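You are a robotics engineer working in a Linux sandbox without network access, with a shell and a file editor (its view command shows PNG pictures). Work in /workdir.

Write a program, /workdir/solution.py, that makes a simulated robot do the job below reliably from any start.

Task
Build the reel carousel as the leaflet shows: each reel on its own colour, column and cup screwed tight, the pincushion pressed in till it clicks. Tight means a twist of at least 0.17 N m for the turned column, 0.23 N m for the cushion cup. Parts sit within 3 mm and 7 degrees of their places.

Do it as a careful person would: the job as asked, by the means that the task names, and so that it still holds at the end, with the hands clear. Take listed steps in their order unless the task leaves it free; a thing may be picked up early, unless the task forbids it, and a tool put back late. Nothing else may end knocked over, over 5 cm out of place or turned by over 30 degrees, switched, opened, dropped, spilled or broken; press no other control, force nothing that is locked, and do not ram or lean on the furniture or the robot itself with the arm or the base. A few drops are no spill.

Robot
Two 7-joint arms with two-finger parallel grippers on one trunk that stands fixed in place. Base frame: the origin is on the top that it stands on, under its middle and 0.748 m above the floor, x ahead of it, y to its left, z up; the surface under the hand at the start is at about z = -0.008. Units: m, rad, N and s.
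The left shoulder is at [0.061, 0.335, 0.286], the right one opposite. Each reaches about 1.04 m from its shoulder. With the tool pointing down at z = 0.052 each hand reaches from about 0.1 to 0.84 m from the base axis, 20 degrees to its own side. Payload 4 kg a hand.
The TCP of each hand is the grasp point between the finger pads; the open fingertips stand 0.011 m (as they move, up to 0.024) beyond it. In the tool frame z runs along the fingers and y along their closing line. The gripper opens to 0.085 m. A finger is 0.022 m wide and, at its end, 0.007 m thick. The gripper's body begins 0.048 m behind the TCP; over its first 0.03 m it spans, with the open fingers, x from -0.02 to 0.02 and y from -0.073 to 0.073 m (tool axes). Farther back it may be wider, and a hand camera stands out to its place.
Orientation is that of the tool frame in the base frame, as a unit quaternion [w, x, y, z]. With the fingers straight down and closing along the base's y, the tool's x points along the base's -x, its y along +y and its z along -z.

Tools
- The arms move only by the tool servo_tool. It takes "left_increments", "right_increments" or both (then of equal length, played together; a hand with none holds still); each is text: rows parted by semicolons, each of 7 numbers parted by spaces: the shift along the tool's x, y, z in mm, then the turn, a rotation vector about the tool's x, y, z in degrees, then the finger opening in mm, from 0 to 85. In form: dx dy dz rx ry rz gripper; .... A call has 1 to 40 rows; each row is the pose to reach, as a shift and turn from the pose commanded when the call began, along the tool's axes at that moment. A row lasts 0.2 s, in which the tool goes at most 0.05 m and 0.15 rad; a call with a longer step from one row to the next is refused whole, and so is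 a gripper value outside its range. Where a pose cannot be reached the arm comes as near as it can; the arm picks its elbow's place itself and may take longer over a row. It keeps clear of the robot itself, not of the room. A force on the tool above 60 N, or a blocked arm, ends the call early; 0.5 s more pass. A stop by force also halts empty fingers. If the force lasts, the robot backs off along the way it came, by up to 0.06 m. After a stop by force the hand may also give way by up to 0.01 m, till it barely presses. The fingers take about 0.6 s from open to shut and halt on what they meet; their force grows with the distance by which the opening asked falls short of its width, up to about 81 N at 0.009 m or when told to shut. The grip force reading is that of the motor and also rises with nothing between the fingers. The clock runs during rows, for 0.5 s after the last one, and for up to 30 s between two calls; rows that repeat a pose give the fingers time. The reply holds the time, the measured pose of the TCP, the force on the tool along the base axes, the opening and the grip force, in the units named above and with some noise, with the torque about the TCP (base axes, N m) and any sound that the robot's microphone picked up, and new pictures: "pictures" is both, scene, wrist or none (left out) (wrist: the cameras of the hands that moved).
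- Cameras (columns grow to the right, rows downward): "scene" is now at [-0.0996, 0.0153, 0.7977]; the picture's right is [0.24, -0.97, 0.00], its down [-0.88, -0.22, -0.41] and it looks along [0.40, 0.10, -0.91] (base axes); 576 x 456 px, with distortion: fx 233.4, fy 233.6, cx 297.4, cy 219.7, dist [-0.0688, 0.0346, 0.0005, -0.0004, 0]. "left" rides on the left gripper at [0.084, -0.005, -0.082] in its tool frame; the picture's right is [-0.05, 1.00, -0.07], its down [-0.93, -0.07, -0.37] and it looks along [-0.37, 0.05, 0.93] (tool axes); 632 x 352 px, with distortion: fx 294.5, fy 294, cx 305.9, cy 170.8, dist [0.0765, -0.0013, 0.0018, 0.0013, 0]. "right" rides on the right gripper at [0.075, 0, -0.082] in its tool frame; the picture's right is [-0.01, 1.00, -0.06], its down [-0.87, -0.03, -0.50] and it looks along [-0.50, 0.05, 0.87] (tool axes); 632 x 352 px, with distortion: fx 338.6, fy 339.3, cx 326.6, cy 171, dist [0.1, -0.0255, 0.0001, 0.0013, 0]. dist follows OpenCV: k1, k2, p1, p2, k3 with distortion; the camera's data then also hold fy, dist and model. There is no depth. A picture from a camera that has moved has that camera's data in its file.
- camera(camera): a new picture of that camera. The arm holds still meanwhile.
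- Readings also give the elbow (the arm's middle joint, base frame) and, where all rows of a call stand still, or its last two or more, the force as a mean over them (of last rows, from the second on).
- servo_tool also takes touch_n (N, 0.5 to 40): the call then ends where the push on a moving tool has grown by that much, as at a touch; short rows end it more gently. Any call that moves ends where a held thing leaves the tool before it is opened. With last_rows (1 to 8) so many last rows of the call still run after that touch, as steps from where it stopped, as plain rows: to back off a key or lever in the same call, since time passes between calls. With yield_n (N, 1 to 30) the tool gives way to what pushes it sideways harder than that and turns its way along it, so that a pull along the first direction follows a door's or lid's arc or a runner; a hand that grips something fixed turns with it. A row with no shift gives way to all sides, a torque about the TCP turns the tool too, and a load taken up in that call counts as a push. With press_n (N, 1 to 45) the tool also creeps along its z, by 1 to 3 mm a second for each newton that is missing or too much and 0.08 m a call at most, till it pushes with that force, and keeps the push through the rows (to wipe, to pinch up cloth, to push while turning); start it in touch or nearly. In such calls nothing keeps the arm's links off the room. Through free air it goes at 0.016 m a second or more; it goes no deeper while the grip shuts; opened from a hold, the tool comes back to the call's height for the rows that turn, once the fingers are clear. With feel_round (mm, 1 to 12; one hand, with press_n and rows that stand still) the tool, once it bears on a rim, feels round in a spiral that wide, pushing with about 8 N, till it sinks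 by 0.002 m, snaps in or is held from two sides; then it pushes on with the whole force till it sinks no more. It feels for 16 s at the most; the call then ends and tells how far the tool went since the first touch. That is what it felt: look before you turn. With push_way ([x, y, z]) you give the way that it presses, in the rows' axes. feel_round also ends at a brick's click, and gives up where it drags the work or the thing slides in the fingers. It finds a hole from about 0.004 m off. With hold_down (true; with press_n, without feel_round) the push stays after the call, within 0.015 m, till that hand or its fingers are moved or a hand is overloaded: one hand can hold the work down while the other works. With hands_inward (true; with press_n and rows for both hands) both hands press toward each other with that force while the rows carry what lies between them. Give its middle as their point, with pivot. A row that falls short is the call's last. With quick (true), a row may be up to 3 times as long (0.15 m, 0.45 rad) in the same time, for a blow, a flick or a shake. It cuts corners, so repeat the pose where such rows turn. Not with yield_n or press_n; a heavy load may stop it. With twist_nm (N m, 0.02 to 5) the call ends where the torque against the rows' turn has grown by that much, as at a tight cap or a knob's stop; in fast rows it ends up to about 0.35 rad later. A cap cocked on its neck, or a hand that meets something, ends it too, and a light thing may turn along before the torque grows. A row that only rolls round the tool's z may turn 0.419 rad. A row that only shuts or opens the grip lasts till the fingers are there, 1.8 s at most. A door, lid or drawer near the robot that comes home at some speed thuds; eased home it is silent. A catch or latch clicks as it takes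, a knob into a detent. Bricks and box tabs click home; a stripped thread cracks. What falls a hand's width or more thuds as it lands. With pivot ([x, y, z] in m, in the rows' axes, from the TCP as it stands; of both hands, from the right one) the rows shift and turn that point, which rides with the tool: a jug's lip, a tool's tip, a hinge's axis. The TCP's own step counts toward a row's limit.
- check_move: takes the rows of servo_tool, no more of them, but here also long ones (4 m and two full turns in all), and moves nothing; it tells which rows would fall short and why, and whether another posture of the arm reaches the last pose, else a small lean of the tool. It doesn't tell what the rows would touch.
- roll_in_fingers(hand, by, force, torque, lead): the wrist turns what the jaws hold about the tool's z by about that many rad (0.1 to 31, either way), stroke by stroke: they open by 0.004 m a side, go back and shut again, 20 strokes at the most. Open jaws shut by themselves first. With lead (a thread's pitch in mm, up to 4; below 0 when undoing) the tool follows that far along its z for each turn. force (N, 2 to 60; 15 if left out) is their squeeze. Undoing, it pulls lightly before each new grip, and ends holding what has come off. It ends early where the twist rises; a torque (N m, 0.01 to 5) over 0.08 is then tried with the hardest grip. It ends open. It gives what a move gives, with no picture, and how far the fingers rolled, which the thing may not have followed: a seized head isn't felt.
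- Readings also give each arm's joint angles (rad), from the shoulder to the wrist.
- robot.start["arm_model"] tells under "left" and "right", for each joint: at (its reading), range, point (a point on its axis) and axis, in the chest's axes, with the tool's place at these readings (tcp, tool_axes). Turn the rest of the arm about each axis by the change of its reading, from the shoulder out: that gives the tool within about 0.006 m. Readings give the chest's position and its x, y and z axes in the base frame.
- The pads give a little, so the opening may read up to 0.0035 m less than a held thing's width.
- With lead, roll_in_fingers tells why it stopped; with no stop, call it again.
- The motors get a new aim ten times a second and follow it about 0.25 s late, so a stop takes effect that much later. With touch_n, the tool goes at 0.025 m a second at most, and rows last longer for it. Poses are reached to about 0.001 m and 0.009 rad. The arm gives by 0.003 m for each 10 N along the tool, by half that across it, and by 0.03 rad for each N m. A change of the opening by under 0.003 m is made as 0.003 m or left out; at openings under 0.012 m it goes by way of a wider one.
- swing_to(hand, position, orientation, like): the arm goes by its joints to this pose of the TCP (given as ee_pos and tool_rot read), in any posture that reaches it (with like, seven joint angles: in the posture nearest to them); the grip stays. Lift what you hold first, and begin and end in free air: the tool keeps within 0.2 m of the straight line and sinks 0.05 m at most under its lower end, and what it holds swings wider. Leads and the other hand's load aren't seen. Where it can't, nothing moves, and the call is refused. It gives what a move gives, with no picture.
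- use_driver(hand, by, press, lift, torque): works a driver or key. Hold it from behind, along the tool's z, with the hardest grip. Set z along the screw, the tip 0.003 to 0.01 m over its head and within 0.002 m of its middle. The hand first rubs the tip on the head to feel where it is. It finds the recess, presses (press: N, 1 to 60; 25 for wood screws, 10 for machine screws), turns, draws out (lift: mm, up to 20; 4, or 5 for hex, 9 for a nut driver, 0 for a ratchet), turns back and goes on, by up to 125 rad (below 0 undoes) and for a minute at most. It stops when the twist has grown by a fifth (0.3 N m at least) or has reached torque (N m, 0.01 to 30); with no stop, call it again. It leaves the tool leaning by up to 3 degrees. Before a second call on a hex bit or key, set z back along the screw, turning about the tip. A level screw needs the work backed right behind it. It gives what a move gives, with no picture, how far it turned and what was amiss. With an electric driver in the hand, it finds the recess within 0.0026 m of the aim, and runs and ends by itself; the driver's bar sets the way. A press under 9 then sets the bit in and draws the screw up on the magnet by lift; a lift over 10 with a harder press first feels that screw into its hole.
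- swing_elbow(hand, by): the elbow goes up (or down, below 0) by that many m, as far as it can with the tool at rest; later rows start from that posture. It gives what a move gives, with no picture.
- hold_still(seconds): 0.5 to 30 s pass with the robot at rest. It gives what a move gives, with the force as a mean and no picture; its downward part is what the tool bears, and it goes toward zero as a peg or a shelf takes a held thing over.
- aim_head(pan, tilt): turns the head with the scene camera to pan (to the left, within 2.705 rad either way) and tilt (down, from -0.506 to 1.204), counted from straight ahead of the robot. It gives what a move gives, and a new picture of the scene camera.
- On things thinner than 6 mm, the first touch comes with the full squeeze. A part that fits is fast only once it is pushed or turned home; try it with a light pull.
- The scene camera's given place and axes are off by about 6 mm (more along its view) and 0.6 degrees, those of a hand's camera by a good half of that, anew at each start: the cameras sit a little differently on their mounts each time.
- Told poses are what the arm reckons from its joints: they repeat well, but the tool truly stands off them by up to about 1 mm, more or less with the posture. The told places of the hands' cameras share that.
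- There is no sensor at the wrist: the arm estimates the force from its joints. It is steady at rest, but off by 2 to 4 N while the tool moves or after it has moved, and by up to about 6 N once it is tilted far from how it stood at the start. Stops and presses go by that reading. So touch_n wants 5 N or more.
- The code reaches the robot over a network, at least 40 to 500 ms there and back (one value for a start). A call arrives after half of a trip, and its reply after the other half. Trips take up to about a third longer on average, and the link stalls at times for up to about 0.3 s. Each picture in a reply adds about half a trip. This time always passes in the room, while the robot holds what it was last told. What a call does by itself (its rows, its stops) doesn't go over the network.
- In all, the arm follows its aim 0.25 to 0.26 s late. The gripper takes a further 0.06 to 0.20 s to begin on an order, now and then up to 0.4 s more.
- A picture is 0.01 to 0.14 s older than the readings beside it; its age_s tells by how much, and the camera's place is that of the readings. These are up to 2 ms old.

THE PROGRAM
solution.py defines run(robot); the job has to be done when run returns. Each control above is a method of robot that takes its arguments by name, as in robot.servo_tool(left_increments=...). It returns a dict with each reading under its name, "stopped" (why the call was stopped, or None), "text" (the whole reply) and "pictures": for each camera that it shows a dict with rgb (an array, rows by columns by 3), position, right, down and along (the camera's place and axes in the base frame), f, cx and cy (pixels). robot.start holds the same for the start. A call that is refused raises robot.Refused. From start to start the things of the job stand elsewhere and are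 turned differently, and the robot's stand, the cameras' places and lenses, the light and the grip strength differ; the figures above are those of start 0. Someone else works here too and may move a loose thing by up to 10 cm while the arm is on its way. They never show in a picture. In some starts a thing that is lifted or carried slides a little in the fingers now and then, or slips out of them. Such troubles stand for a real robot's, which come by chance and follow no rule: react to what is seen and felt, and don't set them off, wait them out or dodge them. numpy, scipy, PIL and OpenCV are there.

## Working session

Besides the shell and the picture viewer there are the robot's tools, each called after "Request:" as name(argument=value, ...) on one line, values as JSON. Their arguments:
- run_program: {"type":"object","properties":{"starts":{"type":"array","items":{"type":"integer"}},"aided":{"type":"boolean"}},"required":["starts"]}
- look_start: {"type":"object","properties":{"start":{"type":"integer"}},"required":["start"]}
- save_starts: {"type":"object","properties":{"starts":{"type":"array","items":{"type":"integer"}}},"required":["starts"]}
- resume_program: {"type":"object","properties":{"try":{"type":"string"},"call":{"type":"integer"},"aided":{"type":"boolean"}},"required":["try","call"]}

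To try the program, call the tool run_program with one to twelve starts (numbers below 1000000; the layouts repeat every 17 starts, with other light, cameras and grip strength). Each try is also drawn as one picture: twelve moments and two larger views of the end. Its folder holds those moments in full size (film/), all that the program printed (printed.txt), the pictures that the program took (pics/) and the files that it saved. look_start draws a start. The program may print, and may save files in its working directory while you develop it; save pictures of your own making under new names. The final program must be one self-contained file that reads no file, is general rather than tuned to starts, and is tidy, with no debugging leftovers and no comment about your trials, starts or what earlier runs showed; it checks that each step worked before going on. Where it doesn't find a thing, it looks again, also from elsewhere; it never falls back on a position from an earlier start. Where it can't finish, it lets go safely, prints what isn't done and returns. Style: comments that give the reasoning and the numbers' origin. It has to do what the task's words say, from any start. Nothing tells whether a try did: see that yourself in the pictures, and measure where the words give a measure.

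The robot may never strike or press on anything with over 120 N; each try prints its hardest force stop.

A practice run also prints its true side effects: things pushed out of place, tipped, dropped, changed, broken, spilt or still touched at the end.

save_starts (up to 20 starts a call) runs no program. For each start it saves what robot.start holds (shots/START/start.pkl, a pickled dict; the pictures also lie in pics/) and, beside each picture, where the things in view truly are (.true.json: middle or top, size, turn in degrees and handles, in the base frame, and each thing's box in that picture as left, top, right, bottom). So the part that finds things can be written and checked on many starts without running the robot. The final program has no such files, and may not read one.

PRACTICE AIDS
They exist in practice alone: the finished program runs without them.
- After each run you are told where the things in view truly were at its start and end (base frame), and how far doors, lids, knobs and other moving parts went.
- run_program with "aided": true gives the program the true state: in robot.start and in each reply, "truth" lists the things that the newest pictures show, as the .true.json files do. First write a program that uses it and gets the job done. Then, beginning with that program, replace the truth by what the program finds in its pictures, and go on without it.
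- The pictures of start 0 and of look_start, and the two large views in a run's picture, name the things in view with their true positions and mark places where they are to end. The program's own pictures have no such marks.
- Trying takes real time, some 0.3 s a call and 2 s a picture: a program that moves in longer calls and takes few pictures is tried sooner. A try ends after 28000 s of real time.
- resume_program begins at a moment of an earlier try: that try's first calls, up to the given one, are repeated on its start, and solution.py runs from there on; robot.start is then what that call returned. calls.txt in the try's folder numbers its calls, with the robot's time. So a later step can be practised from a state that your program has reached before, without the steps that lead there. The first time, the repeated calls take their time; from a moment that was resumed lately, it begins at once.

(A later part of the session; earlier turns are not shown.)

```bash
cd /workdir; cat dev/src/a_head.py dev/src/b_robot.py dev/src/c_parts.py dev/src/d_view.py
```

```text
"""Builds the reel carousel in the leaflet's order.

Column, six dowels, six reels, thimble shelf, cushion cup, pincushion, two thimbles.

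Every part is a solid of revolution, so one outline model serves to find it, to measure
it and to keep the hand clear of it. The hand cameras are calibrated on the carousel's
base, which also gives the table's height and the kit's size. Each part is looked at just
before it is gripped, looked at in the fingers, set in by feel and looked at in its place.
Lengths are in m, angles in rad and forces in N, unless a comment says mm.
"""
from collections import namedtuple
from contextlib import suppress
from copy import copy
from itertools import chain, permutations, product

import cv2
import numpy as np
from scipy import ndimage
from scipy.optimize import least_squares, linear_sum_assignment
from scipy.spatial.transform import Rotation

MM = 0.001
UP = np.array([0.0, 0.0, 1.0])


class Trouble(Exception):
    """A step did not work; it may be tried again after a new look."""


class NoWay(Trouble):
    """No free route leads to a pose; nothing has moved."""


def wrap(angle):
    return (angle + np.pi) % (2 * np.pi) - np.pi


def norm(v):
    return np.sqrt((v * v).sum(-1))


def unit(v):
    return v / np.maximum(norm(v), 1e-12)[..., None]


def level(angle):
    """The level unit vector(s) at this bearing."""
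    return np.stack([np.cos(angle), np.sin(angle), np.zeros_like(angle)], -1)


def bearing(v):
    return float(np.arctan2(v[1], v[0]))


def turn_y(angle):
    c, s = np.cos(angle), np.sin(angle)
    return np.array([[c, 0, s], [0, 1, 0], [-s, 0, c]])


def turn_z(angle):
    c, s = np.cos(angle), np.sin(angle)
    return np.array([[c, -s, 0], [s, c, 0], [0, 0, 1]])


def turn_by(vector):
    return cv2.Rodrigues(np.asarray(vector, float))[0]


def around(count):
    return np.arange(count) * (2 * np.pi / count)


# ---------------------------------------------------------------- the robot's build

SIDE = {"left": 1, "right": -1}
# From robot.start["arm_model"]: shoulder, elbow and wrist are as good as points, and the
# right arm mirrors the left one.
SHOULDER = {hand: np.array([0.06, 0.33 * side, 0.286]) for hand, side in SIDE.items()}
UPPER_ARM, FOREARM, WRIST_TO_TCP = 0.4208, 0.3144, 0.3095
WIDE_OPEN = 85 * MM


class Pose(namedtuple("Pose", "at heading lean")):
    """A tool pose whose jaws close along a level line.

    heading is the bearing of the camera's side of the hand; lean tips the wrist that way.
    """

    @property
    def axes(self):
        return turn_z(self.heading) @ turn_y(self.lean) * [1, -1, -1]

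    @property
    def wrist(self):
        return self.at - WRIST_TO_TCP * self.axes[:, 2]

    def shifted(self, by):
        return self._replace(at=self.at + by)


Posture = namedtuple("Posture", "elbow slack joints")


def posture(hand, pose):
    """The elbow-up posture for a pose; slack is how far (rad) its joints stay from trouble."""
    reach, side = pose.wrist - SHOULDER[hand], SIDE[hand]
    span, swing = np.clip(norm(reach), 0.12, UPPER_ARM + FOREARM - 1e-4), bearing(reach)
    bend = np.arccos((span**2 - UPPER_ARM**2 - FOREARM**2) / (2 * UPPER_ARM * FOREARM))
    pitch = np.arctan2(norm(reach[:2]), reach[2]) - np.arcsin(FOREARM * np.sin(bend) / span)
    elbow = SHOULDER[hand] + UPPER_ARM * turn_z(swing) @ turn_y(pitch)[:, 2]
    rest = (turn_z(swing) @ turn_y(pitch + bend)).T @ pose.axes
    twist, nod = np.arctan2(rest[1, 2], rest[0, 2]), np.arccos(np.clip(rest[2, 2], -1, 1))
    roll = wrap(swing - pose.heading)
    roll += wrap(np.arctan2(-rest[2, 1], rest[2, 0]) - roll)
    # The joints end at 2.53 (elbow), 2.04 (nod) and 3.05 (swing, roll). A straight elbow or
    # wrist is singular, and a forearm twisted past 2.2 is about to flip the wrist over.
    # Inward, the arm can swing no farther than to the mast.
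    slack = min(2 * (2.53 - bend), bend - 0.2, 2.04 - nod, nod - 0.1,
                3.05 - max(abs(roll), side * swing), 2.2 - abs(twist), 2.2 + side * swing)
    return Posture(elbow, slack, np.array([-side * swing, pitch, 0, bend, side * twist, nod, side * roll]))


def fingertip(opening):
    """How far the tips stand beyond the TCP: they swing on 57 mm links, from 11 to 24 mm."""
    return np.sqrt(0.057**2 - (opening / 2 - 0.006) ** 2) - 0.0328


def hand_balls(opening):
    """The hand as balls (x, y, z, radius) in the tool frame, from side views of it, in mm."""
    half, tip, part = opening / 2 / MM, fingertip(opening) / MM, opening / WIDE_OPEN
    side = [(x, half + 3.5, tip - 4, 4) for x in (-8, 0, 8)]
    side += [(x, half + 7, tip - up, 6.5) for x in (-5, 5) for up in (12, 23, 34)]
    side += [(0, half + 8 + 10 * part, tip - 48, 13), (0, 36 + 22 * part, -48, 17),
             (0, 48 + 10 * part, -72, 19), (0, 18, -70, 22),
             (78, 8, -101, 24), (58, 25, -152, 24)]
    middle = [(-43, 0, -101, 21)] + [(0, 0, -back, 43) for back in (128, 170, 215, 260)]
    return np.vstack([side, np.multiply(side, [1, -1, 1, 1]), middle]) * MM


def rod(start, end, radius, count):
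    return np.c_[np.linspace(start, end, count), np.full(count, radius)]


def placed(balls, at, axes):
    return np.c_[at + balls[:, :3] @ axes.T, balls[:, 3]]


def gap(balls, others):
    """The least distance between two sets of balls."""
    apart = norm(balls[:, None, :3] - others[None, :, :3])
    return (apart - balls[:, None, 3] - others[None, :, 3]).min()


def corner_gap(beside, above):
    """The distance from a solid, below 0 inside it, given those from its side and its top."""
    return np.hypot(np.maximum(beside, 0), np.maximum(above, 0)) + np.minimum(np.maximum(beside, above), 0)


def stand_balls(hand):
    top = SHOULDER[hand]
    return np.vstack([rod(top * [1, 1, 0], top, 0.049, 14), np.r_[top, 0.07]])


# The camera mast as the hand cameras show it: pedestal, foot plate and backward leaning pole.
MAST = np.vstack([rod([0, 0, 0], [0, 0, 0.06], 0.05, 4),
                  rod([-0.06, 0, 0.1], [0.06, 0, 0.1], 0.03, 7),
                  rod([0, 0, 0.12], [-0.2, 0, 0.75], 0.028, 24),
                  [-0.13, 0, 0.8, 0.08]])


# ---------------------------------------------------------------- the kit

class Kind:
    """A part's shape in mm, at the kit's nominal size; z runs up from the middle of its foot.

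    profile: (radius, z) corners of the turned body. pegs: (x, profile) of further bodies.
    marks: (x, y, radius, z) of holes and painted discs. frame: corners of a flat top.
    bulk: (x, radius, z, z) cylinders that enclose it. blobs: (x, z, radius) of patches that
    show its material from above. grip: its width between the pads, the z of the pads' ends
    when it stands, and the z of their middle when it lies. tilts: the degrees from upright at
    which it rests on the table, the usual way first.
    """

    def __init__(self, name, material, profile, blobs, grip=None, marks=(), pegs=(), frame=(),
                 bulk=None, tilts=(0,)):
        self.name, self.material, self.grip, self.marks = name, material, grip, marks
        self.tilts = np.radians(tilts)
        self.blobs, self.frame = np.array(blobs, float), np.array(frame, float)
        self.bulk = np.array(bulk or [(0, max(profile)[0], 0, profile[-1][1])], float)
        self.radius, self.height = self.bulk[:, [1, 3]].max(0)
        self.solids, core = [], []
        for x, body in [(0, profile), *pegs] if profile else pegs:
            corners = np.array([(0, body[0][1]), *body, (0, body[-1][1])], float)
            self.solids.append((x, corners, unit(np.diff(corners, axis=0)[:, ::-1] * [1, -1])))
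            for low, high in zip(corners[1:-2], corners[2:-1]):
                cuts = np.linspace(low, high, int(abs(high[0] - low[0]) / 2) + 2)
                core += [(x, 0, (a[1] + b[1]) / 2, *UP, min(a[0], b[0]) - 0.2, (b[1] - a[1]) / 2 - 0.1)
                         for a, b in zip(cuts, cuts[1:])]
        # Cylinders just inside the surface: they tell what the part hides of itself.
        self.core = np.reshape(core, (-1, 8))


# The shapes are measured on close pictures. The whole kit is larger or smaller by one
# factor, which the calibration finds.
HOLES = 66 * level(around(6))
SLOTS = 40 * (np.arange(6) - 2.5)
PEGS = (42, -42)
BASE = Kind("base", "wood", [(89, 0), (91.9, 3.5), (91.9, 20), (90.1, 22)], [(0, 22, 92)],
            pegs=[(0, [(3.7, 22), (3, 34)])], marks=[(x, y, 20.85, 22) for x, y, _ in HOLES],
            bulk=[(0, 92, 0, 22), (0, 4, 22, 34)])
HOLDER = Kind("dowel holder", "brown", [], [(x, 24, 25) for x in SLOTS],
              frame=[(125, 25, 24), (-125, 25, 24), (-125, -25, 24), (125, -25, 24)],
              pegs=[(x, [(4, 24), (4, 70)]) for x in SLOTS], bulk=[(x, 30, 0, 24) for x in SLOTS])
COLUMN = Kind("column", "wood", [(18, 0), (18, 14), (11.7, 22), (13.5, 31), (13.5, 74), (11, 83),
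                                 (16, 89), (16, 94.7)], [(0, z, 14) for z in range(10, 91, 20)],
              grip=(32, 76, 54), pegs=[(0, [(3.6, 94.7), (3.4, 123.7)])], marks=[(0, 0, 4.5, 0)],
              bulk=[(0, 18, 0, 18), (0, 16, 0, 95), (0, 3.5, 0, 124)], tilts=(90, 0))
DOWEL = Kind("dowel", "wood", [(4, 0.4), (3.9, 63.6)], [(0, z, 4) for z in range(4, 61, 14)],
             grip=(8, 40, 48), tilts=(90, 0))
REEL = Kind("reel", "wood", [(15.8, 0.6), (15.8, 2), (15.2, 3.5), (15.2, 39), (16, 40.5), (16, 42)],
            [(0, 42, 16)], grip=(32, 16, 24), marks=[(0, 0, 4.9, 0), (0, 0, 4.9, 42)], tilts=(0, 90))
SHELF = Kind("shelf", "wood", [(55.5, 0), (55.5, 7.5)], [(0, 8, 56)], grip=(28, 10, 0),
             pegs=[(0, [(13.8, 8), (13.8, 20)])] + [(x, [(6.2, 8), (6, 18), (4.2, 22)]) for x in PEGS],
             marks=[(0, 0, 4.4, 20), (0, 0, 4.4, 0)],
             bulk=[(0, 56, 0, 8), (0, 14, 0, 20)] + [(x, 6.5, 0, 22) for x in PEGS])
CUP = Kind("cup", "brown", [(14, 0), (14, 6), (20.3, 11), (20.7, 26.2)], [(0, 20, 21)], grip=(42, 7, 19),
           marks=[(0, 0, 16.6, 26.2), (0, 0, 4, 0)], bulk=[(0, 14, 0, 11), (0, 20.7, 11, 26.2)],
           tilts=(0, 60, 90, 180))
CUSHION = Kind("pincushion", "red", [(16.5, 0), (16.5, 8), (22.2, 12), (23.4, 19), (22.3, 26),
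                                     (19.2, 31), (10, 34.5), (1, 35.4)], [(0, 20, 23.4)], grip=(47, 12, 21),
               bulk=[(0, 16.5, 0, 32), (0, 23.4, 13, 26), (0, 8, 0, 35.4)], tilts=(0, 65, 105, 145, 180))
THIMBLE = Kind("thimble", "steel", [(10, 0), (8.4, 18), (7, 24)], [(0, 23, 7)], grip=(18.5, 3, 12),
               tilts=(0, 95, 180))


class Part:
    """A thing of the kit: the middle of its foot, its axes (z up its length) and m per mm."""

    def __init__(self, kind, foot, axes, size):
        self.kind, self.foot, self.axes, self.size = kind, foot, axes, size
        # doubtful: its tilt, or its place in the fingers, is too unsure to aim it at a seat.
        self.seated = self.tight = self.checked = self.doubtful = False
        self.thread = []

    @property
    def axis(self):
        return self.axes[:, 2]

    @property
    def yaw(self):
        return bearing(self.axes[:, 0])

    @property
    def upright(self):
        return self.axis[2] > 0.7

    @property
    def plumb(self):
        return abs(self.axis[2]) > 0.99

    @property
    def tilt(self):
        return np.arccos(np.clip(self.axis[2], -1, 1))

    @property
    def middle(self):
        return self.point(0, 0, self.kind.height / 2)

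    @property
    def bottom(self):
        rows = self.cylinders()
        return (rows[:, 2] - rows[:, 6] * norm(rows[:, 3:5]) - rows[:, 7] * abs(rows[:, 5])).min()

    def point(self, x, y, z):
        return self.foot + self.axes @ [x, y, z] * self.size

    def world(self, points):
        return self.foot + points @ self.axes.T * self.size

    def local(self, points):
        return (points - self.foot) @ self.axes / self.size

    def become(self, other):
        self.foot, self.axes = other.foot, other.axes

    def moved(self, shift, turn=np.eye(3)):
        """A copy, turned about its middle and shifted."""
        return self.carried(self.middle + shift - turn @ self.middle, turn)

    def turned(self, angle):
        return self.moved(np.zeros(3), turn_z(angle))

    def spun(self, angle):
        return self.moved(np.zeros(3), turn_by(self.axis * angle))

    def carried(self, at, axes):
        """A copy in the base frame of a part that is given in this tool frame."""
        twin = copy(self)
        twin.foot, twin.axes = at + axes @ self.foot, axes @ self.axes
        return twin

    def held(self, at, axes):
        """A copy in this tool frame."""
        return self.carried(-axes.T @ at, axes.T)

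    def cylinders(self):
        """Rows of middle, axis, radius and half height."""
        x, radius, low, high = self.kind.bulk.T
        middles = self.world(np.c_[x, 0 * x, (low + high) / 2])
        return np.c_[middles, np.tile(self.axis, (len(x), 1)), radius * self.size,
                     (high - low) / 2 * self.size]

    def balls(self):
        """Small balls round the rims of its cylinders."""
        rims = [radius * level(around(6 + int(radius / 4))) + [x, 0, z]
                for x, radius, low, high in self.kind.bulk for z in (low, (low + high) / 2, high)]
        points = self.world(np.vstack(rims))
        return np.c_[points, np.full(len(points), MM)]


def resting(kind, size, tilt, yaw=0.0):
    """A part that rests on the level of the origin, with its middle over it."""
    part = Part(kind, np.zeros(3), turn_z(yaw) @ turn_y(tilt), size)
    return part.moved(-part.middle * [1, 1, 0] - part.bottom * UP)


def cylinders_of(parts):
    return np.vstack([np.zeros((0, 8))] + [part.cylinders() for part in parts])


def cylinder_gap(balls, cylinders):
    offset = balls[:, None, :3] - cylinders[:, :3]
    along = (offset * cylinders[:, 3:6]).sum(-1)
    out = np.sqrt(np.maximum((offset**2).sum(-1) - along**2, 0)) - cylinders[:, 6]
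    past = np.abs(along) - cylinders[:, 7]
    return (corner_gap(out, past) - balls[:, 3:]).min(initial=1.0)


# ---------------------------------------------------------------- pictures

# A channel this bright is clipped, and so says nothing about the colour.
WHITE = 250


class Camera:
    """A pinhole with OpenCV's distortion, at a place and with axes (right, down, along)."""

    def __init__(self, lens, at, axes):
        self.lens, self.at, self.axes = lens, at, axes
        self.height, self.width = lens["rgb"].shape[:2]

    def project(self, points):
        """Pixels (column, row); far outside the picture for what the lens cannot see."""
        lens = self.lens
        q = (points - self.at) @ self.axes
        depth = np.maximum(q[..., 2], 1e-4)
        x, y = q[..., 0] / depth, q[..., 1] / depth
        k1, k2, p1, p2, k3 = lens.get("dist", np.zeros(5))
        # Beyond the picture's corners the polynomial folds back, so it is held there.
        r2 = np.minimum(x * x + y * y, 0.3 * (self.width**2 + self.height**2) / lens["f"] ** 2)
        gain = 1 + r2 * (k1 + r2 * (k2 + r2 * k3)) + np.clip(2 * (p1 * y + p2 * x), -0.1, 0.1)
        return np.stack([lens["f"] * (x * gain + p2 * r2) + lens["cx"],
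                         lens.get("fy", lens["f"]) * (y * gain + p1 * r2) + lens["cy"]], -1)


class View(Camera):
    """One picture, and how far each pixel sees before the robot itself is in the way."""

    def __init__(self, picture, correction):
        axes = np.c_[picture["right"], picture["down"], picture["along"]]
        self.told = np.array(picture["position"]), Rotation.from_matrix(axes).as_matrix()
        super().__init__(picture, *self.told)
        self.correct(correction)
        self.image = cv2.GaussianBlur(np.float32(picture["rgb"]), (0, 0), 0.7)
        # Ratios of the channels hardly change with shade or exposure.
        logs = np.log(cv2.GaussianBlur(self.image, (0, 0), 0.7) + 8)
        self.tint = np.ascontiguousarray(logs[..., ::2] - logs[..., 1:2])
        self.light = logs.mean(-1)
        self.depth = np.full((self.height, self.width), np.inf, np.float32)
        # Edge directions as doubled angles, of length one where the edge is well above the noise.
        dy, dx = np.gradient(self.image, axis=(0, 1))
        xx, xy, yy = (cv2.GaussianBlur((a * b).sum(-1), (0, 0), 0.8)
                      for a, b in ((dx, dx), (dx, dy), (dy, dy)))
        self.noise = max(float(np.sqrt(np.percentile(xx + yy, 30))), 1.2)
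        self.grain = np.dstack([xx - yy, 2 * xy]) / (xx + yy + 6 * self.noise**2)[..., None]

    def correct(self, correction):
        """Shifts and turns the camera, in its own axes, from where it was told to be."""
        at, axes = self.told
        self.at, self.axes = at + axes @ correction[:3], axes @ turn_by(correction[3:])

    def cover(self, points, image, value=0.0):
        """Paints the convex body with these corners into an image."""
        pixels = np.clip(self.project(points[(points - self.at) @ self.axes[:, 2] > 0.01]), -3000, 3000)
        if len(pixels):
            cv2.fillConvexPoly(image, cv2.convexHull(np.int32(pixels.round())), value)

    def cover_balls(self, balls):
        spokes, balls = level(around(10)), balls[np.argsort(-norm(balls[:, :3] - self.at))]
        for ball in balls[(balls[:, :3] - self.at) @ self.axes[:, 2] > 2 * balls[:, 3]]:
            ray = unit(ball[:3] - self.at)
            across = unit(np.cross(ray, self.axes[:, 0]))
            self.cover(ball[:3] + 1.15 * ball[3] * spokes @ [across, np.cross(ray, across), ray],
                       self.depth, norm(ball[:3] - self.at) - ball[3] / 2)

    def cover_fingers(self, at, axes, opening, margin):
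        half, tip = opening / 2, fingertip(opening)
        pad = [(0.011, half - margin, tip + margin), (0.011, half + 0.008 + margin, tip + margin),
               (0.011, half + 0.013 + margin, tip - 0.005), (0.011, half - margin, tip - 0.04),
               (0.011, half + 0.014 + margin, tip - 0.04)]
        links = [(0.019, half + 0.002, tip - 0.036), (0.014, half + 0.033, tip - 0.036),
                 (0.019, 0.008, -0.06), (0.019, 0.075, -0.06)]
        for body in (pad, links):
            for side in (-1, 1):
                corners = [(s * (x + margin), side * y, z) for x, y, z in body for s in (-1, 1)]
                self.cover(at + np.array(corners) @ axes.T, self.depth)

    def sample(self, image, pixels, method=cv2.INTER_LINEAR):
        """The image's values at these pixels, zero outside."""
        shape = pixels.shape[:-1] + image.shape[2:]
        if not pixels.size:
            return np.zeros(shape, image.dtype)
        rows = np.float32(np.clip(pixels, -9, 3000)).reshape(-1, pixels.shape[-2], 2)
        return np.concatenate([cv2.remap(image, rows[first:first + 30000], None, method)
                               for first in range(0, len(rows), 30000)]).reshape(shape)

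    @property
    def clear(self):
        return np.uint8(self.depth == np.inf)

    def shows(self, pixels):
        return self.sample(self.depth, pixels, cv2.INTER_NEAREST) == np.inf

    def find_table(self, tint=None):
        """Marks the table's pixels, and takes colours as relative to the table's from here on.

        Without a tint from an earlier picture of the same camera, the table is the
        commonest greenish colour on the plane in front of the robot.
        """
        x, y = np.meshgrid(np.arange(0.05, 0.5, 0.01), np.arange(-0.7, 0.7, 0.01))
        pixels = self.project(np.stack([x, y, 0 * x], -1))
        if tint is None:
            tints = self.sample(self.tint, pixels)[self.shows(pixels)]
            some = tints[:: len(tints) // 200 + 1]
            votes = (norm(some[:, None] - tints) < 0.05).sum(1)
            tint = some[(votes * np.where(some[:, 0] < -0.04, 1, 0.1)).argmax()]
        near = (norm(self.tint - tint) < 0.09) & (self.clear > 0)
        enough = near.sum() > 2000
        self.table_tint = np.median(self.tint[near], 0) if enough else tint
        self.tint -= self.table_tint
        self.light -= np.median(self.light[near] if enough else self.light)
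        table = np.uint8((norm(self.tint) < 0.09) & (self.light > -0.7) & (self.image.min(-1) < WHITE))
        self.table = cv2.medianBlur(table & self.clear, 3)
        self.colour = np.dstack([self.tint, self.light])
```

```bash
cd /workdir; cat dev/src/e_fit.py dev/src/f_find.py
```

```text
# ---------------------------------------------------------------- measuring by outlines

def hidden(points, eye, cylinders):
    """Which points have one of the cylinders between them and the eye."""
    axis, radius, half = cylinders[:, 3:6], cylinders[:, 6], cylinders[:, 7]
    start, ray = points[:, None] - cylinders[:, :3], (eye - points)[:, None]
    height, climb = (start * axis).sum(-1), (ray * axis).sum(-1) + 1e-12
    start, ray = start - height[..., None] * axis, ray - climb[..., None] * axis
    ends = np.clip([(-half - height) / climb, (half - height) / climb], 0, 1)
    first, last = ends.min(0), ends.max(0)
    nearest = np.clip(-(start * ray).sum(-1) / ((ray * ray).sum(-1) + 1e-12), first, last)
    return ((norm(start + nearest[..., None] * ray) < radius) & (first < last)).any(1)


def in_sight(view, part, points, screens):
    """Which of these points on a part's near side are not covered by anything."""
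    world = part.world(points)
    return ((norm(world - view.at) < view.sample(view.depth, view.project(world), cv2.INTER_NEAREST))
            & ~hidden(world, view.at, cylinders_of(screens))
            & ~hidden(points, part.local(view.at), part.kind.core))


def edges_seen_from(kind, eye):
    """Points and tangents of the rims, the flanks' contours and the marks that face the eye."""
    points, tangents = [], []

    def ring(centre, radius, shown):
        angles = around(int(np.clip(2.5 * radius, 14, 90)))
        angles = angles[shown(level(angles))]
        points.append(centre + radius * level(angles))
        tangents.append(level(angles + np.pi / 2))

    def line(start, end):
        points.append(np.linspace(start, end, int(norm(end - start) / 4))[1:-1])
        tangents.append(np.tile(unit(end - start), (len(points[-1]), 1)))

    for x, corners, normals in kind.solids:
        offset = eye - [x, 0, 0]
        # A face is turned to the eye where its outward direction d has n_r * (d . eye) > limit.
        limits = normals[:, 0] * corners[1:, 0] - normals[:, 1] * (offset[2] - corners[1:, 1])
        for k, (radius, z) in enumerate(corners[1:-1]):
            def shown(out):
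                below, above = (normals[j, 0] * (out @ offset) > limits[j] for j in (k, k + 1))
                return below | above if normals[k] @ normals[k + 1] < 0.6 else below ^ above
            ring(np.array([x, 0, z]), radius, shown)
        for low, high, normal, limit in zip(corners, corners[1:], normals, limits):
            if abs(limit) < normal[0] * norm(offset[:2]):
                count = int(norm(high - low) / 2.5) + 1
                radii, zs = (low + (high - low) * (np.arange(count)[:, None] + 0.5) / count).T
                for side in (-1, 1):
                    out = level(bearing(offset) + side * np.arccos(limit / normal[0] / norm(offset[:2])))
                    points.append([x, 0, 0] + radii[:, None] * out + zs[:, None] * UP)
                    tangents.append(np.tile(normal[0] * UP - normal[1] * out, (count, 1)))
    for x, y, radius, z in kind.marks:
        if (eye[2] > z) == (z > 0):
            ring(np.array([x, y, z]), radius, lambda out: slice(None))
    for start, end in zip(kind.frame, np.roll(kind.frame, 1, 0)):
        line(start, end)
        if (eye - start) @ np.cross(UP, end - start) > 0:
            line(start * [1, 1, 0], end * [1, 1, 0])
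            line(start, start * [1, 1, 0])
            line(end, end * [1, 1, 0])
    return np.vstack(points), np.vstack(tangents)


class Outline:
    """The edges of a part that one view should show, as points in the part's own frame."""

    def __init__(self, view, part, screens=()):
        points, tangents = edges_seen_from(part.kind, part.local(view.at))
        whole = (~hidden(points, part.local(view.at), part.kind.core)).sum()
        seen = in_sight(view, part, points, screens)
        self.view, self.points, self.share = view, points[seen], seen.sum() / max(whole, 1)
        self.pixels = view.project(part.world(self.points))
        along = unit(view.project(part.world(self.points + 0.1 * tangents[seen])) - self.pixels)
        self.normals = along[:, ::-1] * [1, -1]

    def match(self, pixels=None):
        """1 where the picture has an edge of the right direction all along, 0 by chance."""
        x, y = self.normals.T
        grain = self.view.sample(self.view.grain, self.pixels if pixels is None else pixels)
        return (grain * np.c_[x * x - y * y, 2 * x * y]).sum((-1, -2)) / max(len(x), 1)

    def snap(self, reach):
        """Finds the edge across each point, within about reach pixels, and how sure it is."""
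        steps = np.arange(-reach - 1, reach + 1.01, 0.25)
        values = self.view.sample(self.view.image, self.pixels[:, None]
                                  + steps[:, None] * self.normals[:, None], cv2.INTER_CUBIC)
        slope, steps = norm(values[:, 4:] - values[:, :-4]), steps[2:-2]
        peaks = (slope[:, 1:-1] >= slope[:, :-2]) & (slope[:, 1:-1] > slope[:, 2:])
        best = (peaks * slope[:, 1:-1] * np.exp(-(steps[1:-1] / reach) ** 2)).argmax(1)
        rows = np.arange(len(best))
        before, top, after = (slope[rows, best + k] for k in range(3))
        offsets = steps[best + 1] + 0.125 * (after - before) / np.maximum(2 * top - before - after, 1e-3)
        self.weights = peaks[rows, best] * top / np.hypot(top, 3 * self.view.noise)
        self.found = self.pixels + np.clip(offsets, -9, 9)[:, None] * self.normals

    def misfit(self, part):
        apart = self.view.project(part.world(self.points)) - self.found
        return (apart * self.normals).sum(1) * self.weights


def adjust(views, build, count, screens=(), reaches=(3, 2, 1.5)):
    """Least squares on the edges. build makes the part from count unknowns, each of which
    is zero give or take one."""
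    unknowns = np.zeros(count)
    for reach in reaches:
        outlines = [Outline(view, build(unknowns), screens) for view in views]
        for outline in outlines:
            outline.snap(reach)

        def misfit(values):
            part = build(values)
            return np.concatenate([outline.misfit(part) for outline in outlines])

        start, now = misfit(unknowns), np.zeros(count)
        slopes = np.column_stack([(misfit(unknowns + step) - start) / 0.01 for step in 0.01 * np.eye(count)])
        for _ in range(6):
            # Edges are good to about half a pixel; one far off belongs to something else.
            weights = 1 / (1 + ((start + slopes @ now) / (reach / 4)) ** 2) / 0.5**2
            now = -np.linalg.solve(slopes.T * weights @ slopes + np.eye(count),
                                   slopes.T * weights @ start + unknowns)
        unknowns = unknowns + now
    return build(unknowns)


def fit(view, part, freedom, screens=()):
    """The part moved onto its edges. Each row of freedom is a likely shift and turn."""
    def build(unknowns):
        change = unknowns @ freedom
        return part.moved(change[:3], turn_by(change[3:]))

    return adjust([view], build, len(freedom), screens)


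def slide(view, part, shifts, screens=(), doubts=0):
    """The part shifted to where its outline matches best, and that match less the doubt
    that goes with the shift."""
    outline = Outline(view, part, screens)
    matches = outline.match(view.project(np.float32(part.world(outline.points) + shifts[:, None]))) - doubts
    return part.moved(shifts[matches.argmax()]), matches.max()


def best_of(results):
    return max(results, key=lambda result: result[1])


def disc_of(radius, step, axes=np.eye(3)[:2]):
    """A grid of shifts in the plane of two axes."""
    count = int(radius / step)
    grid = step * (np.indices((2 * count + 1,) * 2).reshape(2, -1).T - count)
    return grid[norm(grid) <= radius] @ axes


def spread(shifts, way, lengths):
    """Each of the shifts with each of these lengths (mm) along a way."""
    return (shifts[:, None] + np.outer(lengths, way) * MM).reshape(-1, 3)


def calibrate(sightings):
    """The base and each camera's correction, from each one's (view, base as fitted there) pairs.

    The hands' poses are known, so views from different sides and distances tell apart a
    camera's place on its hand, the base's place and the kit's size.
    """
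    outlines = [[Outline(view, base) for view, base in pairs] for pairs in sightings]
    for outline in sum(outlines, []):
        outline.snap(1.5)
    first = max(sightings, key=len)[0][1]
    # A camera's data are off by about 4 mm (more along its view) and 0.4 degrees, and in each
    # view the arm stands up to 1 mm off where it reckons to be.
    likely = np.array([0.003, 0.003, 0.006] + [0.006] * 3 + [0.0005] * 3 * max(map(len, outlines)))

    def build(unknowns):
        base = Part(BASE, first.foot + 0.03 * unknowns[:3], turn_z(first.yaw + 0.1 * unknowns[3]),
                    first.size * (1 + 0.08 * unknowns[4]))
        return base, unknowns[5:].reshape(len(outlines), -1) * likely

    def misfit(unknowns):
        base, errors = build(unknowns)
        rows = [unknowns]
        for own, error in zip(outlines, errors):
            for outline, shift in zip(own, error[6:].reshape(-1, 3)):
                outline.view.correct(error[:6])
                # An edge point counts as good to a pixel, and for less the farther off it is.
                rows.append(np.arcsinh(2 * outline.misfit(base.moved(shift))) / 2)
        return np.concatenate(rows)

    base, errors = build(least_squares(misfit, np.zeros(5 + len(likely) * len(outlines))).x)
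    return base, errors[:, :6]


# ---------------------------------------------------------------- finding

# Ranges of log(red / green), log(blue / green) and log(lightness), all less the table's.
MATERIALS = {"wood": [(0.2, 0.56), (-1.2, -0.13), (-0.95, 0.8)],
             "brown": [(0.16, 0.7), (-0.42, 0.08), (-2.5, -0.5)],
             "red": [(0.52, 2.5), (-0.05, 0.7), (-1.5, 0.3)],
             "steel": [(0.055, 0.26), (-0.1, 0.3), (-0.75, 0.9)]}
# Threads in the same terms; a painted disc is about twice as far from grey.
GREY = np.array([0.14, 0.02])
THREADS = {"red": (0.62, -0.05, -0.75), "blue": (0.03, 0.34, -0.7), "green": (-0.13, -0.24, -0.75),
           "white": (0.14, 0.01, -0.05), "purple": (0.32, 0.29, -0.7), "black": (0.13, 0.01, -0.9)}
# Rows of likely shift and turn for a part that stands on a known level.
ON_LEVEL = np.diag([0.004, 0.004, 0, 0, 0, 0.1])[[0, 1, 5]]


def likeness(view, material):
    """For each pixel, 0 to 1: how much it looks like the material. Thread has any colour."""
    if material == "thread":
        return np.float32(1 - view.table)
    low, high = np.array(MATERIALS[material]).T
    inside = np.minimum(view.colour - low, high - view.colour) / [0.06, 0.08, 0.25]
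    return np.float32(np.clip(inside.min(-1) + 0.5, 0, 1))


def stances(kind, size, fallen):
    """For each way that the part can stand or lie, that stance in all turns that matter."""
    if kind is HOLDER:
        return [[resting(kind, size, 0, yaw / 2) for yaw in around(45)]]
    return [[resting(kind, size, tilt, yaw) for yaw in around(36 if tilt and len(kind.blobs) > 1 else 1)]
            for tilt in kind.tilts[:None if fallen else 1]]


def blob_spots(part):
    """The material, points that should show it and points round them that should not."""
    material, blobs = part.kind.material, part.kind.blobs
    if len(blobs) == 1 and not part.plumb:
        half = part.kind.height / 2
        blobs = np.array([(0, half, (half + part.kind.radius) / 2)])
        material = "thread" if part.kind is REEL else material
    centres = part.world(np.c_[blobs[:, 0], 0 * blobs[:, 0], blobs[:, 1]])[:, None]
    radii = blobs[:, 2, None, None] * part.size
    spokes = level(around(12 if len(blobs) == 1 else 6) + bearing(part.axes[:, 1]))
    inside = (centres + np.maximum(0.6 * radii, radii - 5 * MM) * spokes).reshape(-1, 3)
    outside = (centres + (radii + 6 * MM) * spokes).reshape(-1, 3)
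    beyond = (norm((outside - centres)[..., :2]) > radii[:, 0] + 5 * MM).all(0)
    return material, inside, outside[beyond]


def bareness(view, part):
    """For each of the part's blobs, the share of it where the picture shows the table."""
    spots = view.project(blob_spots(part)[1])
    return view.sample(view.table, spots).reshape(len(part.kind.blobs), -1).mean(1)


def candidates(view, models, places, unclaimed):
    """The places and turns at which the picture's colours suit the part best."""
    shade = likeness(view, blob_spots(models[0])[0]) * unclaimed
    # Round a part there is little but table, and above all no more of its own material.
    clutter = 0.55 * shade + np.float32(0.25) * (unclaimed > view.table)

    def shown(spots, shifts, image=shade):
        return view.sample(image, view.project(np.float32(spots + shifts[:, None]))).mean(1)

    if len(models) > 1:
        middle = blob_spots(models[0])[1].mean(0) * UP
        places = places[shown(middle + 2 * MM * level(around(3)), places) > 0.5]
    scores = np.zeros((len(models), len(places)))
    for score, model in zip(scores, models):
        _, inside, outside = blob_spots(model)
        score[:] = shown(inside, places)
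        likely = score > 0.55
        score[likely] -= shown(outside, places[likely], clutter)
        score[likely] *= shown(outside, places[likely], view.table) > 0.2
    found = []
    while len(found) < 8 and scores.max(initial=0) > 0.55:
        turn, place = np.unravel_index(scores.argmax(), scores.shape)
        found.append((models[turn].moved(places[place]), scores[turn, place]))
        scores[:, norm(places - places[place]) < max(models[0].kind.radius, 15) * MM] = 0
    return found


def settle(view, part, radius, turns=(0,), screens=()):
    """The part moved, on its level, onto the best outline within radius and among turns."""
    step = max(norm(part.middle - view.at) / view.lens["f"], radius / 12)
    shifts = disc_of(max(radius, 2 * step), step)
    best = best_of(slide(view, part.turned(turn), shifts, screens) for turn in turns)[0]
    if part.kind is SHELF:
        best = turn_to_pegs(view, fit(view, best, ON_LEVEL, screens), screens)
    return fit(view, best, ON_LEVEL, screens)


def turn_to_pegs(view, shelf, screens):
    """The shelf turned so that its dark pegs lie on the darkest spots of their circle."""
    turns = around(120)
    points = shelf.world(PEGS[0] * level(turns) + 13 * UP)
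    pixels = view.project(points)
    shown = view.shows(pixels) & ~hidden(points, view.at, cylinders_of(screens))
    light = view.sample(view.light, pixels)
    darkness = shown * (np.average(light, weights=shown + 1e-6) - light)
    darkness = ndimage.gaussian_filter1d(darkness, 2, mode="wrap").reshape(2, -1).sum(0)
    return max((shelf.spun(turns[darkness.argmax()] + more) for more in np.arange(-0.2, 0.21, 0.02)),
               key=lambda spun: Outline(view, spun, screens).match())


def unknown_turns(part):
    """The turns that a part's colours leave open."""
    if part.kind is BASE:
        return around(12) / 6
    if part.kind is HOLDER:
        return [-0.03, 0, 0.03]
    if part.plumb:
        return [0]
    if part.kind in (COLUMN, DOWEL):
        return [half + turn for half in (0, np.pi) for turn in (-0.14, -0.07, 0, 0.07, 0.14)]
    return around(24)


def detect(view, kind, size, places, screens=(), fallen=False):
    """(part, outline match, colour score) for whatever looks like this kind at these places."""
    found, unclaimed = [], view.clear.copy()
    for other in screens:
        view.cover(other.balls()[:, :3], unclaimed)
    for models in stances(kind, size, fallen):
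        for guess, score in candidates(view, models, places, unclaimed):
            doubt = 0.004 + size * (0.1 * kind.height + 0.2 * kind.blobs[:, 0].max())
            part = settle(view, guess, doubt, unknown_turns(guess), screens)
            outline = Outline(view, part, screens)
            # The holder also matches a slot or two off, but then one end is over bare table.
            if outline.share > 0.75 and not (kind is HOLDER and bareness(view, part).max() > 0.4):
                found.append((part, outline.match(), score))
    return found


def thread_colours(view, reel, screens=()):
    """Samples of the thread on the side of a reel that faces the camera."""
    out = np.tile(level(around(24)), (5, 1))
    points = 15.3 * out + np.repeat([9, 15, 21, 27, 33], 24)[:, None] * UP
    points = points[(unit(reel.local(view.at) - points) * out).sum(1) > 0.25]
    return view.sample(view.colour, view.project(reel.world(points[in_sight(view, reel, points, screens)])))


def disc_colours(view, base, screens=()):
    """The six discs' colours, brought to the threads' paler scale; nan for one that is hidden.

    They are taken near the rims, which stand out from under the reels.
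    """
    colours = np.full((len(HOLES), 3), np.nan)
    for colour, hole in zip(colours, HOLES):
        points = hole + 18 * level(around(24)) + 22 * UP
        points = points[in_sight(view, base, points, screens)]
        if len(points) > 4:
            colour[:] = np.median(view.sample(view.colour, view.project(base.world(points))), 0)
    return np.c_[GREY + (colours[:, :2] - GREY) * 0.43, colours[:, 2] - 0.35]


def unlikeness(colours, names):
    """A table of how far each colour is from each of these threads'."""
    apart = (np.array(colours)[:, None] - [THREADS[name] for name in names]) / [0.1, 0.1, 0.3]
    return (apart**2).sum(-1)


def name_colours(colours, names):
    """For each colour a different one of these threads' names."""
    return [names[k] for k in linear_sum_assignment(unlikeness(colours, names))[1]]


def stands_apart(part, known):
    return cylinder_gap(np.r_[part.middle, 0][None], cylinders_of(known)) > 2 * MM


def new_edges(view, known):
    """The picture's edge directions as complex numbers, without those of the known parts."""
    fresh = view.clear.copy()
    for part in known:
        outline = Outline(view, part, [other for other in known if other is not part])
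        along = 3 * outline.normals[:, ::-1] * [1, -1]
        strokes = np.stack([outline.pixels - along, outline.pixels + along], 1)
        # The holder's model has dowels in all slots, but those count as parts of their own.
        strokes = strokes[outline.points[:, 2] <= part.kind.height]
        cv2.polylines(fresh, np.int32(strokes.round()), False, 0, 2)
    return (view.grain[..., 0] + 1j * view.grain[..., 1]) * fresh


def guess_poses(view, kind, size, anchors, known):
    """The part in every attitude near each anchor, wherever new edges suit it best."""
    # A dowel or a reel is the same either way up. The steps move a part's ends by 3 mm.
    last = {DOWEL: 90, REEL: 90, SHELF: 60}.get(kind, 180)
    models = [resting(kind, size, tilt, yaw) for tilt in np.radians(np.arange(0, last + 1, 15))
              for yaw in around(int(kind.height * np.sin(tilt)) + 1)]
    border, guesses = 70, []
    edges = np.pad(new_edges(view, known), border)
    for anchor in anchors:
        pixel = (anchor - view.at) @ view.axes[:, 2] / view.lens["f"]
        steps = np.int32(disc_of(min(0.042 / pixel, border), 2, np.eye(2)))
        for model in models:
            part = model.moved(anchor - model.middle)
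            outline = Outline(view, part)
            if outline.share > 0.6:
                some = slice(0, None, len(outline.points) // 48 + 1)
                spots = np.int32(outline.pixels[some].round()) + border
                found = edges.take((steps @ [1, edges.shape[1]])[:, None] + spots @ [1, edges.shape[1]])
                matches = (found @ np.complex64(outline.normals[some] @ [1, -1j]) ** 2).real / len(spots)
                guesses.append((part.moved(view.axes[:, :2] @ steps[matches.argmax()] * pixel), matches.max()))
    return [part for part, _ in sorted(guesses, key=lambda guess: -guess[1])[:200]]


def triangulate(views, guesses, known):
    """The pose that suits two views best, from guesses made in the first, and its match."""
    edges = [new_edges(view, known) for view in views]

    def agreement(part):
        matches, (material, spots, _) = [], blob_spots(part)
        for view, fresh in zip(views, edges):
            outline = Outline(view, part, known)
            found = fresh[tuple(np.int32(outline.pixels.round()).T[::-1])]
            match = (found @ (outline.normals @ [1, -1j]) ** 2).real / max(len(found), 1)
            matches.append(match * min(outline.share / 0.5, 1))
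        # Edges alone are often matched by chance, or by things that are not of the kit.
        alike = np.mean([view.sample(likeness(view, material), view.project(spots)) for view in views])
        return min(matches) * min(alike / 0.5, 1) * stands_apart(part, known)

    def at_its_depth(part):
        ray = unit(part.middle - views[0].at)
        across = unit(np.cross(ray, views[1].at - views[0].at))
        shifts = spread(np.outer([-1.5, 0, 1.5], across) * MM, ray, np.arange(-42, 43, 1.5))
        return slide(views[1], part, shifts)[0]

    def fitted(part):
        def build(unknowns):
            return part.moved(0.006 * unknowns[:3], turn_by(part.axes[:, :2] @ unknowns[3:] * 0.2))

        return adjust(views, build, 5, known, (4, 3, 2, 1.5))

    parts = [fitted(part) for part in sorted(map(at_its_depth, guesses), key=agreement)[-12:]]
    return best_of([(part, agreement(part)) for part in parts] + [(None, 0)])


def come_to_rest(part, known, floor):
    """The part with its least sure measures, tilt and height, set right by what it rests on."""
    for tilt in part.kind.tilts[abs(part.kind.tilts - part.tilt) < 0.12]:
        across = level(bearing(part.axis) + np.pi / 2)
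        part = part.moved(np.zeros(3), turn_by(across * (tilt - part.tilt)))
    tops = [row[2] + row[7] for row in cylinders_of(known) if norm((part.middle - row[:3])[:2]) < row[6]]
    sink = min(part.bottom - np.r_[floor, tops], key=abs)
    return part.moved(-sink * UP) if abs(sink) < 4 * MM else part


def dowels_in(holder):
    return [Part(DOWEL, holder.point(x, 0, 6), np.eye(3), holder.size) for x in SLOTS]
```

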